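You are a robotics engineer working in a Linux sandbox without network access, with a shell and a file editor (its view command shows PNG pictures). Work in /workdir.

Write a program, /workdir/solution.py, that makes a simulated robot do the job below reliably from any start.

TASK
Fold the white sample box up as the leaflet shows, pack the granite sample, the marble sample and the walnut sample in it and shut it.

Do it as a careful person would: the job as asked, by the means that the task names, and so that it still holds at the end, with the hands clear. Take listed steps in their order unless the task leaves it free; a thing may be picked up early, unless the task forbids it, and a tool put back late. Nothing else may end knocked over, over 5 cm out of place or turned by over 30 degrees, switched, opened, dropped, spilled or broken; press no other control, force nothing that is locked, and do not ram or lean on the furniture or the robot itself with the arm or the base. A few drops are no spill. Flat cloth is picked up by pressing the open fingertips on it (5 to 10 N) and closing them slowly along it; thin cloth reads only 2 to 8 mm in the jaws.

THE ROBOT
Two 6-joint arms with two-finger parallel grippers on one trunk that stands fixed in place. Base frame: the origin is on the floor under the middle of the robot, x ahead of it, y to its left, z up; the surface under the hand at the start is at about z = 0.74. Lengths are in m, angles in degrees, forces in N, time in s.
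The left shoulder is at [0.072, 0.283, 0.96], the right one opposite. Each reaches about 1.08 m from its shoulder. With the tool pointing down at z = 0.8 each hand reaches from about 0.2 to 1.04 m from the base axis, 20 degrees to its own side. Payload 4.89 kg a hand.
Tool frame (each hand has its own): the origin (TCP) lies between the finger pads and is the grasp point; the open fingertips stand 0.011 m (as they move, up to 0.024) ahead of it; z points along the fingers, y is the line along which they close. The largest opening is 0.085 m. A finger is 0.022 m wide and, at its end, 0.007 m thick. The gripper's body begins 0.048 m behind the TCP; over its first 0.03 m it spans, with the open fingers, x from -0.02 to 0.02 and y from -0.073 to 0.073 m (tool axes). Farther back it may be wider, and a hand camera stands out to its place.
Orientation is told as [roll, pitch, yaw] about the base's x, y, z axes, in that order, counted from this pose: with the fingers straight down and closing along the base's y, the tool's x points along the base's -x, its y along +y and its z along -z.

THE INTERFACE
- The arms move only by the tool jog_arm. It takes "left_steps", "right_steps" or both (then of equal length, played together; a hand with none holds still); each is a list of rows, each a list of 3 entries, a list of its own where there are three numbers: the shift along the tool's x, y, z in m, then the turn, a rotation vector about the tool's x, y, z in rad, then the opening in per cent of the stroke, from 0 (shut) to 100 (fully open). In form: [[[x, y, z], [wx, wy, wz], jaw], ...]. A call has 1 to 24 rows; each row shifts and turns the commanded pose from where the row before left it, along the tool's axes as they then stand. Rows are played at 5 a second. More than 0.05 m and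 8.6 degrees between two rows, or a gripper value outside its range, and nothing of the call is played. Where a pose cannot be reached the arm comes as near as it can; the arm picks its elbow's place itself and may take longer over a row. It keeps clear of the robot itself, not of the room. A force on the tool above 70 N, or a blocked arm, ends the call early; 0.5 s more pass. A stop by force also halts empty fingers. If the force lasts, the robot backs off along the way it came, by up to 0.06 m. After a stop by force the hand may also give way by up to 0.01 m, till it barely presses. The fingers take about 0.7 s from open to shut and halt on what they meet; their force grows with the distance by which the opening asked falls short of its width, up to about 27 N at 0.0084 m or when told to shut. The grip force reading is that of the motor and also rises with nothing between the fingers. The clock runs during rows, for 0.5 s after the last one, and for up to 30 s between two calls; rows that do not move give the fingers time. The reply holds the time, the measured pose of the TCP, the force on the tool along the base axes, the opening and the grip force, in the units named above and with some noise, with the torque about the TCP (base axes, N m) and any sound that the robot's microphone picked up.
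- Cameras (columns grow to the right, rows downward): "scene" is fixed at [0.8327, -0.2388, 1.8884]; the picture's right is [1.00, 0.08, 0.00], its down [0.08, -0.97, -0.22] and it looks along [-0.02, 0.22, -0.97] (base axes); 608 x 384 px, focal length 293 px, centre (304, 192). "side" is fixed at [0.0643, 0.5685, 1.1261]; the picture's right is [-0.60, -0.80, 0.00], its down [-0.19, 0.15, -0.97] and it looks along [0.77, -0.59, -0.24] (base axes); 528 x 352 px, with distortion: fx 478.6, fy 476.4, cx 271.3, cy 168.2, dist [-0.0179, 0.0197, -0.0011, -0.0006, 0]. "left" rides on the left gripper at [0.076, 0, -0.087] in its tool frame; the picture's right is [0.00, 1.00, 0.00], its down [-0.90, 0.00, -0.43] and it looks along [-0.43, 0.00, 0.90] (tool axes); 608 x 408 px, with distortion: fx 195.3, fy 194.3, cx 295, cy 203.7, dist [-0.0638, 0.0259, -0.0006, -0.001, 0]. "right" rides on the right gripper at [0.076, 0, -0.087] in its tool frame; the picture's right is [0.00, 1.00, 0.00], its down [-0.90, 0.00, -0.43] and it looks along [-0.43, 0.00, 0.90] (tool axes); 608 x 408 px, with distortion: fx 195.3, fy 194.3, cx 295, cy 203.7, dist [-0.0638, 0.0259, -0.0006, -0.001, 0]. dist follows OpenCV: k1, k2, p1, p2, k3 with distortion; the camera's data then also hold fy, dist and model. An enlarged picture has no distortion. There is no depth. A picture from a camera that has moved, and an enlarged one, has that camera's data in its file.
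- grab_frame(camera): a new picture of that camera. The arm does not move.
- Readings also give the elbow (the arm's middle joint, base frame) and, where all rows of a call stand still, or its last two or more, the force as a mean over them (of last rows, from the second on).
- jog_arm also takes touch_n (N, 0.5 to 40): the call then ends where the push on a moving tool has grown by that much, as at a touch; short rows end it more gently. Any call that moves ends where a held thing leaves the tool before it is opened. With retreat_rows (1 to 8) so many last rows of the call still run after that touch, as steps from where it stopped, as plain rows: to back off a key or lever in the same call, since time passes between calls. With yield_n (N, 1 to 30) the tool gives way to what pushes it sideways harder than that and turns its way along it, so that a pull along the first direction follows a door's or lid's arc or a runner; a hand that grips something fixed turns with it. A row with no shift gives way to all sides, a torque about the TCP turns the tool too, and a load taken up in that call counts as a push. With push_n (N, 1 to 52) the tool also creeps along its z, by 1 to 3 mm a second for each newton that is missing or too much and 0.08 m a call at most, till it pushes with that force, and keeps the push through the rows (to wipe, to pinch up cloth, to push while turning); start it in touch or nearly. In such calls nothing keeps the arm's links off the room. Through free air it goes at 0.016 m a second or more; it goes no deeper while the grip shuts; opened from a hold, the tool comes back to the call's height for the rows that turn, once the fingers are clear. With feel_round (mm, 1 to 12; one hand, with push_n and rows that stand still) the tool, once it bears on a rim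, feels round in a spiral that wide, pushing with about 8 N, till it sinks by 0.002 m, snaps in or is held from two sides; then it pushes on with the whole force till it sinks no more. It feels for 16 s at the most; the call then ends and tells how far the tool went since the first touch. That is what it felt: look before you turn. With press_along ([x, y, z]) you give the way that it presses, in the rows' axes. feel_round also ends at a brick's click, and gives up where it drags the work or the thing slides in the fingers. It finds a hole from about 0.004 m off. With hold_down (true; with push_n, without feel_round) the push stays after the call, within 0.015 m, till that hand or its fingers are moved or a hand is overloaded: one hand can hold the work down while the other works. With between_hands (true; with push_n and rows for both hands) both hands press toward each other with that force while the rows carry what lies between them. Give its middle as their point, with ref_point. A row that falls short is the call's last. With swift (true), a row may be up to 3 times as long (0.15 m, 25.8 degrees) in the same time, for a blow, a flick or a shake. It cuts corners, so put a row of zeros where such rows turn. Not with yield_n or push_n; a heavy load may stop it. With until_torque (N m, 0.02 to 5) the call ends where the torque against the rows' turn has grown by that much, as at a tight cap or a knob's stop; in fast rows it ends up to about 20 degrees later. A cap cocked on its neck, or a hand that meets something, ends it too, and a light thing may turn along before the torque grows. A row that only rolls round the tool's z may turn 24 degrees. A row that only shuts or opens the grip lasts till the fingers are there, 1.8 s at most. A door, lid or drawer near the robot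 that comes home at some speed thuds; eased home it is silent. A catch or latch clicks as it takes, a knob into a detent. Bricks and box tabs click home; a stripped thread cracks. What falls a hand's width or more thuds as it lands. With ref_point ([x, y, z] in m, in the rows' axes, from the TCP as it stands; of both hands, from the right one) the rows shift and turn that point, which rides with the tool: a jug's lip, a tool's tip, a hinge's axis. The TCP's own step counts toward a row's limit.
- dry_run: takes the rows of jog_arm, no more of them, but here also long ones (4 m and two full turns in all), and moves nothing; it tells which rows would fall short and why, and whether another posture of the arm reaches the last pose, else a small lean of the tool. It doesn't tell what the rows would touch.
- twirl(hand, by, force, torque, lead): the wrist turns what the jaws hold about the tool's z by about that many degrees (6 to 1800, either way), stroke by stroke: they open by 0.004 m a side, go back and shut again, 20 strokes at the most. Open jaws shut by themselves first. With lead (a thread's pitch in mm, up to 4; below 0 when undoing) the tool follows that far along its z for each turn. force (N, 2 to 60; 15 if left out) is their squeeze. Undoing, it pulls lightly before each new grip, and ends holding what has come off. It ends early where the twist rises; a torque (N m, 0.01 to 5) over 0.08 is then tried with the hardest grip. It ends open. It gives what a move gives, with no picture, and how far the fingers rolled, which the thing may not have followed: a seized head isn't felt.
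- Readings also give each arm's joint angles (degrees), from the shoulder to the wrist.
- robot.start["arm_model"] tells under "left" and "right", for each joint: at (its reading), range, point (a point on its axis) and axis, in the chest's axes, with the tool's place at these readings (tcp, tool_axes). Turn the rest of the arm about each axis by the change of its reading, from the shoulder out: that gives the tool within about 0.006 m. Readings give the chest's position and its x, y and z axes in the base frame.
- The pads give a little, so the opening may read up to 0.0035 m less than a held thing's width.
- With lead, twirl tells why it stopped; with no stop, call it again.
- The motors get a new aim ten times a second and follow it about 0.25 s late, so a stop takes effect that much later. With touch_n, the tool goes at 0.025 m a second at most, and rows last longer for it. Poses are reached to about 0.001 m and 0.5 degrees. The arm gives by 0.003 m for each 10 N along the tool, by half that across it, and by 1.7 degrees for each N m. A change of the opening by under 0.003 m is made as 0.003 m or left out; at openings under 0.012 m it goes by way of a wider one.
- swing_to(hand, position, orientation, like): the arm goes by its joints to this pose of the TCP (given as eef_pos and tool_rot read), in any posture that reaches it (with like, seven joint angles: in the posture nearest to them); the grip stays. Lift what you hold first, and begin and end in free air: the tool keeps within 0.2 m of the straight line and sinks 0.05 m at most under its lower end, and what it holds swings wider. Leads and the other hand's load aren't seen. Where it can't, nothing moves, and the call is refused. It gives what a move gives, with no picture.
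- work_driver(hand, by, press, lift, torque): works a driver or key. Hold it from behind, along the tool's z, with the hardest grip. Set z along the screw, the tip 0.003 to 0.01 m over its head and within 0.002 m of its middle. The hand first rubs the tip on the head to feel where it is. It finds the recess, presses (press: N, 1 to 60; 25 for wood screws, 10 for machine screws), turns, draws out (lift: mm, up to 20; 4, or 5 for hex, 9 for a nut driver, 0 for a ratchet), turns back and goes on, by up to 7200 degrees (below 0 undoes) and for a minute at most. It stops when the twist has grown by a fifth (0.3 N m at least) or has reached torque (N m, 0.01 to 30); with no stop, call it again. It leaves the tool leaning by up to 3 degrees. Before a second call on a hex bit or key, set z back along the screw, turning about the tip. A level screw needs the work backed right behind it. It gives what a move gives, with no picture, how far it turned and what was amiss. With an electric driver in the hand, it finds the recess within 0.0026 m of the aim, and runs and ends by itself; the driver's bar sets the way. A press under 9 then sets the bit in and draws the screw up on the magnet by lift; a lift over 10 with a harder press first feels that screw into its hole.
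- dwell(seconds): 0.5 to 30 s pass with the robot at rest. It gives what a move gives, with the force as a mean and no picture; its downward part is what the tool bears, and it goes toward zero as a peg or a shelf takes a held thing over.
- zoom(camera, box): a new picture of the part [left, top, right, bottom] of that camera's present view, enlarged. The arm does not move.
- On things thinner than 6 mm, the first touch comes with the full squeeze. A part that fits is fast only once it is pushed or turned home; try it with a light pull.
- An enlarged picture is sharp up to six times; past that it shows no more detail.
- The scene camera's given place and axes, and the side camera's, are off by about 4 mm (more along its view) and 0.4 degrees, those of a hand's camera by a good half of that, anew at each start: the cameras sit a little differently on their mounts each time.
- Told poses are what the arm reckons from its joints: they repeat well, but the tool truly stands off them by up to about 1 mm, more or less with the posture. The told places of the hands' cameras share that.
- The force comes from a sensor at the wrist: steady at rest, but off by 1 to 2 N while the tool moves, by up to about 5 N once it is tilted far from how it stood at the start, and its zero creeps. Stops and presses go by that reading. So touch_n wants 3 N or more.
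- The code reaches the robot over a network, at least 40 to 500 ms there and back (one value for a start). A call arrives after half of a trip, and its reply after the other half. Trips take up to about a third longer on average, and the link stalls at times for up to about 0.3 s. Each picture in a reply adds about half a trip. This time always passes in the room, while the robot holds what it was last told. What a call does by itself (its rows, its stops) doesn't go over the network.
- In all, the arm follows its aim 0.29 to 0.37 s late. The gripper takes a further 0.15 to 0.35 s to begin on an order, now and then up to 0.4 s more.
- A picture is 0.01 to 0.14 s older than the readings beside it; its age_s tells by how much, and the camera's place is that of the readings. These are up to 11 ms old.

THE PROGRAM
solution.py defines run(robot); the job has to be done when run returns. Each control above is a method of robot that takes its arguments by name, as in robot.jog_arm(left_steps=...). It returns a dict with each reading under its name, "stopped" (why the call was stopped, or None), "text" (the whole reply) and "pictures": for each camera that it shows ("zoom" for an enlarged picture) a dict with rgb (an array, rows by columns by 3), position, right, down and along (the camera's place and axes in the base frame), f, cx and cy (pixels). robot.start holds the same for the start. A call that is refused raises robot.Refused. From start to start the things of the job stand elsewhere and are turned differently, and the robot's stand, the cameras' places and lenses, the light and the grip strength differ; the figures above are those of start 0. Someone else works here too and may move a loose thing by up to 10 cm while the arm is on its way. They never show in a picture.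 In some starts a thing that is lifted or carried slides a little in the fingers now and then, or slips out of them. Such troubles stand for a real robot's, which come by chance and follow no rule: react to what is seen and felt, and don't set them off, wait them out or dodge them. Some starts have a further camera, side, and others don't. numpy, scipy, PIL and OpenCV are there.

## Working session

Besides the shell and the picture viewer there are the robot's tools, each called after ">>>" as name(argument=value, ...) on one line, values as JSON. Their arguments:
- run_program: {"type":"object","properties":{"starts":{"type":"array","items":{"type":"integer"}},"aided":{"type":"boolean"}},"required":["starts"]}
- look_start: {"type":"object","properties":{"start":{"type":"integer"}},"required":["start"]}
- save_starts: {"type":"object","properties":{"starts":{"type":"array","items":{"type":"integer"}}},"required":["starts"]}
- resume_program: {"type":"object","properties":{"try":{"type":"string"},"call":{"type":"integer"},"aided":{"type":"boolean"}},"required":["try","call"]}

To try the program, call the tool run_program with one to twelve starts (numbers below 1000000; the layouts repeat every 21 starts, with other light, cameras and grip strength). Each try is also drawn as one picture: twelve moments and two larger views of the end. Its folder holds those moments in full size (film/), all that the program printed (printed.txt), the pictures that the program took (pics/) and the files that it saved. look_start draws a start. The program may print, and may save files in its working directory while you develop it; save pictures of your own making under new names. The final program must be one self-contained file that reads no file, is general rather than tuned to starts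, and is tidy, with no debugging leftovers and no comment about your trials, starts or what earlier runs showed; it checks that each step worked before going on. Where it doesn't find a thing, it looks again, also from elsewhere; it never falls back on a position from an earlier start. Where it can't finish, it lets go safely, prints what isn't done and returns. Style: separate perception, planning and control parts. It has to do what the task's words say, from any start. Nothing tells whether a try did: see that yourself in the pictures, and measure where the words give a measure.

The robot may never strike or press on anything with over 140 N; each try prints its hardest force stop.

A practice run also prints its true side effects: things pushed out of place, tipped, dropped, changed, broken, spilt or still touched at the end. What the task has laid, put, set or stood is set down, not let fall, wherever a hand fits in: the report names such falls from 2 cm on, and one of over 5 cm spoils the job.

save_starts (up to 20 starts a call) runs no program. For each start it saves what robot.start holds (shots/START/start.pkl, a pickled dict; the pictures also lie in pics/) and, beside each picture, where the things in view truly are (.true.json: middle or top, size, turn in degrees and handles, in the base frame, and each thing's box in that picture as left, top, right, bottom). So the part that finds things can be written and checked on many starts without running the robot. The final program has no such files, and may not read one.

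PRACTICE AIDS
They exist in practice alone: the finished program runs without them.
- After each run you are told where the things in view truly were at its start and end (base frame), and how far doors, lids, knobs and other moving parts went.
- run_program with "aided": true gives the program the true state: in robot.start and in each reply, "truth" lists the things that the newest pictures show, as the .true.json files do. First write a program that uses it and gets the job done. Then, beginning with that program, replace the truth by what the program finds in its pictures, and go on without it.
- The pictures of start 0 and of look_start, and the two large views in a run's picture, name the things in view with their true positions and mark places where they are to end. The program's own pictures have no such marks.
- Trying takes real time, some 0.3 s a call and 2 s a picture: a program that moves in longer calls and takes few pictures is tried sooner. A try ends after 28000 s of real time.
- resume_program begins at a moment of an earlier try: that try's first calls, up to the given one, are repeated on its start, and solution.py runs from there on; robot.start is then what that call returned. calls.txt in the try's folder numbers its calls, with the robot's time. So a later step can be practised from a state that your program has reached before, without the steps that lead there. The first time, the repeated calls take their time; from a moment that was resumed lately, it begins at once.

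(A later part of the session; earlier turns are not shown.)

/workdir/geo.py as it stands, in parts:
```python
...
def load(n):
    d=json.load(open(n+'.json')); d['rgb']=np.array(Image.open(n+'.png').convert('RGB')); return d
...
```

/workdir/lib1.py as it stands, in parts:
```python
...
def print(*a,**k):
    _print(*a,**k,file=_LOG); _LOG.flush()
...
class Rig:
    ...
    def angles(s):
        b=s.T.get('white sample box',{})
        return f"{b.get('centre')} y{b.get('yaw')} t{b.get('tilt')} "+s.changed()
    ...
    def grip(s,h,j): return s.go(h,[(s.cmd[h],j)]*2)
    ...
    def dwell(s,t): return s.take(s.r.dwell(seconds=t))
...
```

View /workdir/pics/m.png

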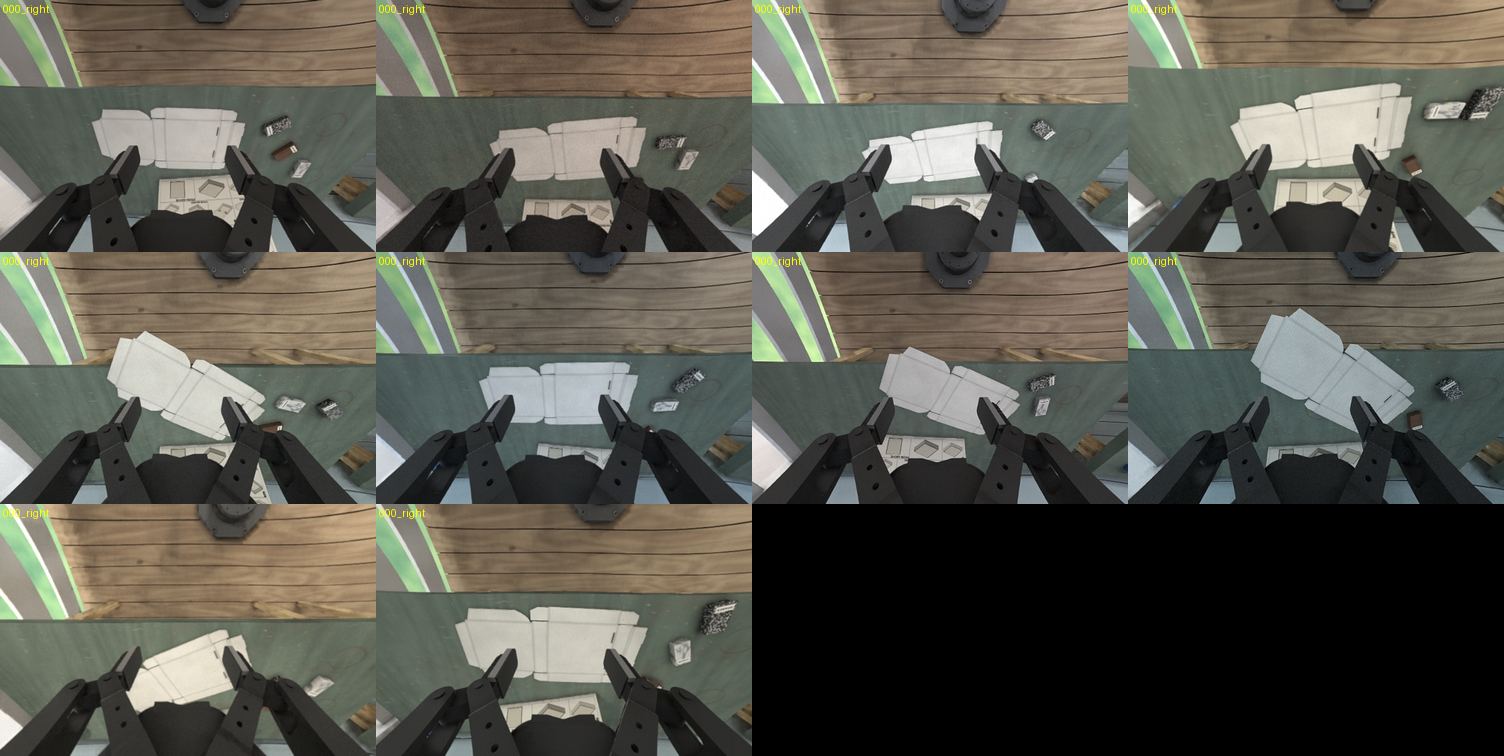

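```bash
mkdir -p /workdir/src; cd /workdir/src; cat > 1_model.py <<'EOF'
"""Fold a mailer box from its flat blank, pack three samples in it and shut it.

Lengths are in mm and angles in degrees; only Rig and View deal in the robot's metres.
A pose is a 4 x 4 matrix. The box frame lies under the middle of the box's floor,
with u across the blank, v toward the lid and z up.
"""
import re

import cv2
import numpy as np
from scipy import ndimage
from scipy.spatial.transform import Rotation

HANDS = ('left', 'right')
X, Y, Z = np.eye(3)
inv = np.linalg.inv
norm = np.linalg.norm


class Fault(Exception):
    """A step did not go as planned."""


# ======================================================================================
# Geometry and what is known about the things
# ======================================================================================

def unit(angle):
    return np.array([np.cos(np.radians(angle)), np.sin(np.radians(angle))])


def level(angle):
    return np.append(unit(angle), 0.0)


def bearing(vector):
    return np.degrees(np.arctan2(vector[1], vector[0]))


def wrap(angle, period=360.0):
    return (angle + period / 2) % period - period / 2


def rotation(axis, angle):
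    return Rotation.from_rotvec(np.asarray(axis) / norm(axis) * np.radians(angle)).as_matrix()


def axes(z, x):
    """The orientation with this z axis whose x axis lies nearest to x."""
    z = np.asarray(z, float) / norm(z)
    x = np.asarray(x, float) - z * np.dot(x, z)
    x /= norm(x)
    return np.stack([x, np.cross(z, x), z], 1)


def pose(orientation, position):
    matrix = np.eye(4)
    matrix[:3, :3], matrix[:3, 3] = orientation, position
    return matrix


def shift(x=0.0, y=0.0, z=0.0):
    return pose(np.eye(3), [x, y, z])


def turn_about(point, axis, angle):
    turn = rotation(axis, angle)
    return pose(turn, point - turn @ point)


def apply(matrix, points):
    return np.asarray(points, float) @ matrix[:3, :3].T + matrix[:3, 3]


TABLE = 740.0
CARD = 3.0
WALL, RIM, INNER, LID = 43.1, 6.8, 41.0, 193.0
HALF_U, HALF_V, EAR_V = 96.5, 101.6, 98.0
SAMPLE = np.array([90.0, 45.0, 20.0])
SAMPLES = ('granite', 'marble', 'walnut')

# panel: (the panel it hangs on, a point of the crease, the way it points when flat)
CREASES = {
    'side_r': ('floor', (HALF_U, 0), (1, 0)),
    'side_l': ('floor', (-HALF_U, 0), (-1, 0)),
    'ear_fr': ('side_r', (119, -EAR_V), (0, -1)),
    'ear_fl': ('side_l', (-119, -EAR_V), (0, -1)),
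    'ear_br': ('side_r', (119, EAR_V), (0, 1)),
    'ear_bl': ('side_l', (-119, EAR_V), (0, 1)),
    'front': ('floor', (0, -HALF_V), (0, -1)),
    'rim': ('front', (0, -HALF_V - WALL), (0, -1)),
    'inner': ('rim', (0, -HALF_V - WALL - RIM), (0, -1)),
    'back': ('floor', (0, HALF_V), (0, 1)),
    'lid': ('back', (0, HALF_V + WALL), (0, 1)),
    'wing_r': ('lid', (92, 241), (1, 0)),
    'wing_l': ('lid', (-92, 241), (-1, 0)),
    'flap': ('lid', (0, HALF_V + WALL + LID), (0, 1)),
}


def on_table(x, y, yaw):
    return pose(rotation(Z, yaw), [x, y, TABLE])


class Box:
    """The box's place on the table (x, y, yaw) and the angles of its creases."""

    def __init__(self, place, angles=None):
        self.place = np.array(place, float)
        self.angles = {**dict.fromkeys(CREASES, 0.0), **(angles or {})}
        self.pose = on_table(*self.place)

    def moved(self, place):
        return Box(place, self.angles)

    def folded(self, **angles):
        return Box(self.place, {**self.angles, **angles})

    def point(self, u, v, z=0.0):
        return apply(self.pose, [u, v, z])

    def panel(self, name):
        """The pose that takes a panel's points from the flat blank to where they are now."""
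        if name == 'floor':
            return self.pose
        parent, point, way = CREASES[name]
        crease = turn_about(np.append(point, CARD / 2), (way[1], -way[0], 0), self.angles[name])
        return self.panel(parent) @ crease


def sample_outline(place, spacing=8.0):
    """Points round the foot of a sample that lies at (x, y, yaw of its length)."""
    a, b = SAMPLE[:2] / 2
    corners = np.array([[a, b], [-a, b], [-a, -b], [a, -b], [a, b]])
    rim = np.vstack([np.linspace(p, q, int(norm(q - p) / spacing), endpoint=False)
                     for p, q in zip(corners, corners[1:])])
    return rim @ rotation(Z, place[2])[:2, :2].T + place[:2]


EOF
cat > 4_control.py <<'EOF'
# ======================================================================================
# Control
# ======================================================================================

TOOL_DOWN = np.diag([-1.0, 1.0, -1.0])
STROKE = 85.0
STIFFNESS = 2.2  # N for each mm that a fingertip is pressed on


class Rig:
    """Moves the hands through waypoints: poses, or pairs of a pose and an opening."""

    def __init__(self, robot):
        self.robot, self.reading = robot, robot.start
        self.aim = {hand: self.pose(hand) for hand in HANDS}
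        self.opening = {hand: min(STROKE, self.width(hand)) for hand in HANDS}
        self.held = dict.fromkeys(HANDS)
        self.clicks = 0

    def pose(self, hand):
        turn = Rotation.from_euler('xyz', self.reading[hand + '_tool_rot'], degrees=True)
        return pose(turn.as_matrix() @ TOOL_DOWN, 1000 * np.array(self.reading[hand + '_eef_pos']))

    def width(self, hand):
        return 1000 * self.reading[hand + '_gripper_width']

    def force(self, hand):
        return np.array(self.reading[hand + '_contact_force'])

    def note(self, reply):
        self.reading = reply
        self.clicks += sum(line.count('click') for line in reply['text'].splitlines() if 'heard' in line)
        for hand, least in self.held.items():
            if least and self.width(hand) < least:
                self.held[hand] = None
                raise Fault(f'the {hand} hand lost what it held')

    def _track(self, hand, waypoints, step, turn):
        last, opening, track = self.aim[hand], self.opening[hand], []
        for goal in waypoints if isinstance(waypoints, list) else [waypoints]:
            if isinstance(goal, tuple):
                goal, opening = goal
            way = goal[:3, 3] - last[:3, 3]
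            twist = Rotation.from_matrix(last[:3, :3].T @ goal[:3, :3]).as_rotvec()
            count = int(np.ceil(max(norm(way) / step, np.degrees(norm(twist)) / turn, 1) - 1e-6))
            for part in np.arange(1, count + 1) / count:
                turned = last[:3, :3] @ Rotation.from_rotvec(twist * part).as_matrix()
                track.append((pose(turned, last[:3, 3] + way * part), opening))
            last = goal
        return track

    def _rows(self, hand, track):
        last, rows = self.aim[hand], []
        for goal, opening in track:
            step, last = inv(last) @ goal, goal
            rows.append([(step[:3, 3] / 1000).tolist(), Rotation.from_matrix(step[:3, :3]).as_rotvec().tolist(),
                         float(np.clip(100 * opening / STROKE, 0, 100))])
        return rows

    def move(self, paths, step=40.0, turn=8.0, touch=None):
        """Plays a path for each hand in paths; tells whether a touch of that many N ended it."""
        tracks = {hand: self._track(hand, path, step, turn) for hand, path in paths.items()}
        length = max(map(len, tracks.values()))
        for track in tracks.values():
            track += track[-1:] * (length - len(track))
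        done = restarts = 0
        while done < length:
            call = {'touch_n': touch} if touch else {}
            for hand, track in tracks.items():
                part = track[done:done + 24]
                call[hand + '_steps'] = self._rows(hand, part)
                self.aim[hand], self.opening[hand] = part[-1]
            reply = self.reading = self.robot.jog_arm(**call)
            short = 'out of reach' in reply['text'] or 'would meet' in reply['text']
            if short or reply['stopped']:
                self.aim.update({hand: self.pose(hand) for hand in tracks})
            self.note(reply)
            if short:
                raise Fault('a pose was out of reach')
            if not reply['stopped']:
                done += 24
            elif 'left the tool' in reply['text'] and restarts < 12:
                # Card that springs off a finger is reported like this, too; note() has checked the grip.
                row = re.search(r'stopped in row (\d+)', reply['text'])
                done += (int(row.group(1)) if row else len(part)) - 1
                restarts += 1
            elif touch:
                return True
            else:
                raise Fault(reply['stopped'])
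        return False

    def go(self, hand, path, **how):
        return self.move({hand: path}, **how)

    def ease(self, hand, path, limit=12):
        """Moves slowly where nothing should be in the way."""
        if self.go(hand, path, step=5, touch=limit):
            raise Fault(f'the {hand} hand met something')

    def rise(self, hand, height):
        self.go(hand, shift(z=height) @ self.aim[hand])

    def reaches(self, hand, poses):
        track = self._track(hand, poses, np.inf, 120.0)
        return 'short' not in self.robot.dry_run(**{hand + '_steps': self._rows(hand, track)})['text']

    def set_opening(self, hand, opening):
        self.go(hand, [(self.aim[hand], opening)] * 2)

    def grasp(self, hand, least, most):
        """Shuts the fingers on a thing of about known thickness and watches the grip from now on."""
        self.set_opening(hand, 0)
        if not least <= self.width(hand) <= most:
            raise Fault(f'the {hand} hand missed its grip')
        self.held[hand] = least

    def release(self, hand, opening):
        self.held[hand] = None
        self.set_opening(hand, opening)

    def press(self, hand, contact, force):
        """Sets the shut fingertips down where they should make contact and presses on."""
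        self.go(hand, [(shift(z=100) @ contact, 0), shift(z=35) @ contact])
        if not self.go(hand, shift(z=-8) @ contact, step=4, touch=5):
            raise Fault(f'the {hand} hand found nothing to press on')
        if self.aim[hand][2, 3] > contact[2, 3] + 8:
            raise Fault(f'the {hand} hand met something')
        self.go(hand, shift(z=-max(0, force - self.force(hand)[2]) / STIFFNESS) @ self.aim[hand], step=4)

    def lift_off(self, *hands):
        self.move({hand: shift(z=20) @ self.aim[hand] for hand in hands}, step=10)
        self.move({hand: shift(z=100) @ self.aim[hand] for hand in hands})

    def wait(self, seconds):
        self.note(self.robot.dwell(seconds=seconds))


EOF
cd /workdir; grep -rh -i "dry\|would\|fall short" runs/*/log.txt runs/*/printed.txt | cut -c1-260 | sort | uniq | head -12; grep -rh "heard" runs/*/log.txt | head -3
```

```text
   NOTE 16.8 right hand out of reach, approached as far as the arm can: row 19 (row 19: the arm would meet the robot's body; short by 0.01 m and 4.0 degrees)
   NOTE 417.4 right hand out of reach, approached as far as the arm can: row 11 (row 11: the arm would meet the other arm; short by 0.018 m and 5.0 degrees)
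   NOTE 478.4 right hand out of reach, approached as far as the arm can: row 9 (row 9: the arm would meet the robot's body; short by 0.01 m and 2.0 degrees)
right 0.655 -60 1 30 right hand would fall short: row 3, 4, 5 (row 3: the arm would meet the robot's body; short by 0.065 m and 26.0 degrees; another posture of the arm reaches the last pose)
right 0.655 0 1 30 right hand would fall short: row 3, 4 (row 3: the arm would meet the robot's body; short by 0.067 m and 27.0 degrees; another posture of the arm reaches the last pose)
right 0.655 60 -1 30 right hand would fall short: row 2, 3, 4, 5, 6 (row 2: the arm would meet the robot's body; short by 0.02 m and 6.0 degrees; another posture of the arm reaches the last pose)
right 0.655 60 -1 45 right hand would fall short: row 3, 4, 5, 6 (row 3: the arm would meet the robot's body; short by 0.055 m and 23.0 degrees; another posture of the arm reaches the last pose)
right 0.655 60 1 0 right hand would fall short: row 2, 3, 4, 5, 6 (row 2: the arm would meet the robot's body; short by 0.018 m and 5.0 degrees; another posture of the arm reaches the last pose)
right 0.655 60 1 30 right hand would fall short: row 3, 4, 5 (row 3: joint 4 at its end (1 is at the shoulder); short by 0.037 m and 15.0 degrees; another posture of the arm reaches the last pose)
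right 0.655 60 1 45 right hand would fall short: row 3, 4, 5 (row 3: the arm would meet the robot's body; short by 0.034 m and 15.0 degrees; another posture of the arm reaches the last pose)
right 0.69 -60 1 30 right hand would fall short: row 3, 4 (row 3: the arm would meet the robot's body; short by 0.017 m and 7.0 degrees; another posture of the arm reaches the last pose)
right 0.69 0 1 30 right hand would fall short: row 3, 4 (row 3: joint 4 at its end (1 is at the shoulder); short by 0.013 m and 6.0 degrees; another posture of the arm reaches the last pose)
   NOTE 178.3 heard: click, click
   NOTE 179.7 heard: click, click
```

```bash
cd /workdir; cat runs/027_start9/pics/317_zoom.json; echo; cat runs/027_start9/pics/316_side.json 2>/dev/null | head -30; ls runs/027_start9/pics | head; df -h /workdir | tail -1; python3 -c "
import json
d=json.load(open('shots/3/pics/000_right.true.json'))
d=d if isinstance(d,list) else d
print(json.dumps(d)[:2500])"
```

```text
{"position": [0.7217, -1.0131, 1.265], "right": [0.9929, -0.1192, 0.0], "down": [-0.0603, -0.502, -0.8628], "along": [0.1029, 0.8566, -0.5056], "f": 1272.4, "cx": 319.0, "cy": 194.6, "age_s": 0.018}
{"position": [0.7217, -1.0131, 1.265], "right": [0.9929, -0.1192, 0.0], "down": [-0.0603, -0.502, -0.8628], "along": [0.1029, 0.8566, -0.5056], "f": 376.3, "cx": 271.3, "cy": 168.2, "fy": 374.5, "dist": [-0.0179, 0.0197, -0.0011, -0.0006, 0], "model": "radial", "age_s": 0.018}303_scene.json
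303_scene.png
304_scene.json
304_scene.png
305_scene.json
305_scene.png
306_side.json
306_side.png
311_scene.json
311_scene.png
/dev/vda        252G  1.7G   80G   3% /
{"time_s": 0.0, "things": [{"name": "white sample box", "centre": [0.792, -0.175, 0.741], "size": [0.193, 0.203, 0.003], "yaw": -172.0, "tilt": 0, "foot_top_z": [0.74, 0.743], "box": [298, 159, 409, 257]}, {"name": "granite sample", "centre": [0.697, 0.199, 0.75], "size": [0.045, 0.09, 0.02], "yaw": 95.0, "tilt": 0, "foot_top_z": [0.74, 0.76], "box": [536, 139, 618, 195]}, {"name": "white sample box inside", "top": [0.792, -0.177, 0.743], "size": [0.166, 0.166], "yaw": -172.0}, {"name": "marble sample", "centre": [0.714, 0.104, 0.75], "size": [0.045, 0.09, 0.02], "yaw": 2.0, "tilt": 0, "foot_top_z": [0.74, 0.76], "box": [475, 165, 546, 193]}, {"name": "walnut sample", "centre": [0.938, 0.098, 0.75], "size": [0.045, 0.09, 0.02], "yaw": 127.0, "tilt": 0, "foot_top_z": [0.74, 0.76], "box": [442, 250, 477, 287]}, {"name": "white sample box right back ear", "centre": [0.693, -0.314, 0.741], "handles": [[0.7, -0.331, 0.741]], "moves": "turns", "axis": [-0.99, -0.14, 0.0], "pivot": [0.689, -0.29, 0.741], "now": 0.0, "shut_open": [90.0, 0.0], "box": [269, 153, 299, 177]}, {"name": "white sample box right side", "centre": [0.675, -0.193, 0.741], "moves": "turns", "axis": [-0.14, 0.99, 0.0], "pivot": [0.696, -0.189, 0.741], "now": 0.0, "shut_open": [90.0, 0.0], "box": [296, 135, 411, 175]}, {"name": "white sample box back wall", "centre": [0.81, -0.297, 0.741], "moves": "turns", "axis": [-0.99, -0.14, 0.0], "pivot": [0.807, -0.276, 0.741], "now": -0.0, "shut_open": [90.0, 0.0], "box": [274, 174, 310, 259]}, {"name": "white sample box right lid wing", "centre": [0.72, -0.433, 0.741], "handles": [[0.711, -0.444, 0.741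]], "moves": "turns", "axis": [-0.14, 0.99, 0.0], "pivot": [0.736, -0.428, 0.741], "now": 0.0, "shut_open": [90.0, 0.0], "box": [181, 165, 271, 194]}, {"name": "white sample box lid", "centre": [0.827, -0.414, 0.741], "moves": "turns", "axis": [-0.99, -0.14, 0.0], "pivot": [0.813, -0.319, 0.741], "now": 0.0, "shut_open": [90.0, 0.0], "box": [178, 180, 290, 264]}, {"name": "white sample box right front ear", "centre": [0.657, -0.069, 0.741], "handles": [[0.658, -0.047, 0.741]], "moves": "turns", "axis": [0.99, 0.14, 0.0], "pivot": [0.66, -0.095, 0.741], "now": 0.0, "shut_open": [90.0, 0.0], "box": [407, 133, 442, 159]}, {"name": "white sample box left back ear", "centre": [0.926, -0.28, 0.741], "handles": [[0.92, -0.299, 0.741]], "moves": "turns", "axis": [-0.99, -0.14, 0.0], "pivot": [0.924, -0.256, 0.741], "now": 0.0, "shut_open": [90.0, 0.0], "box": [28
```

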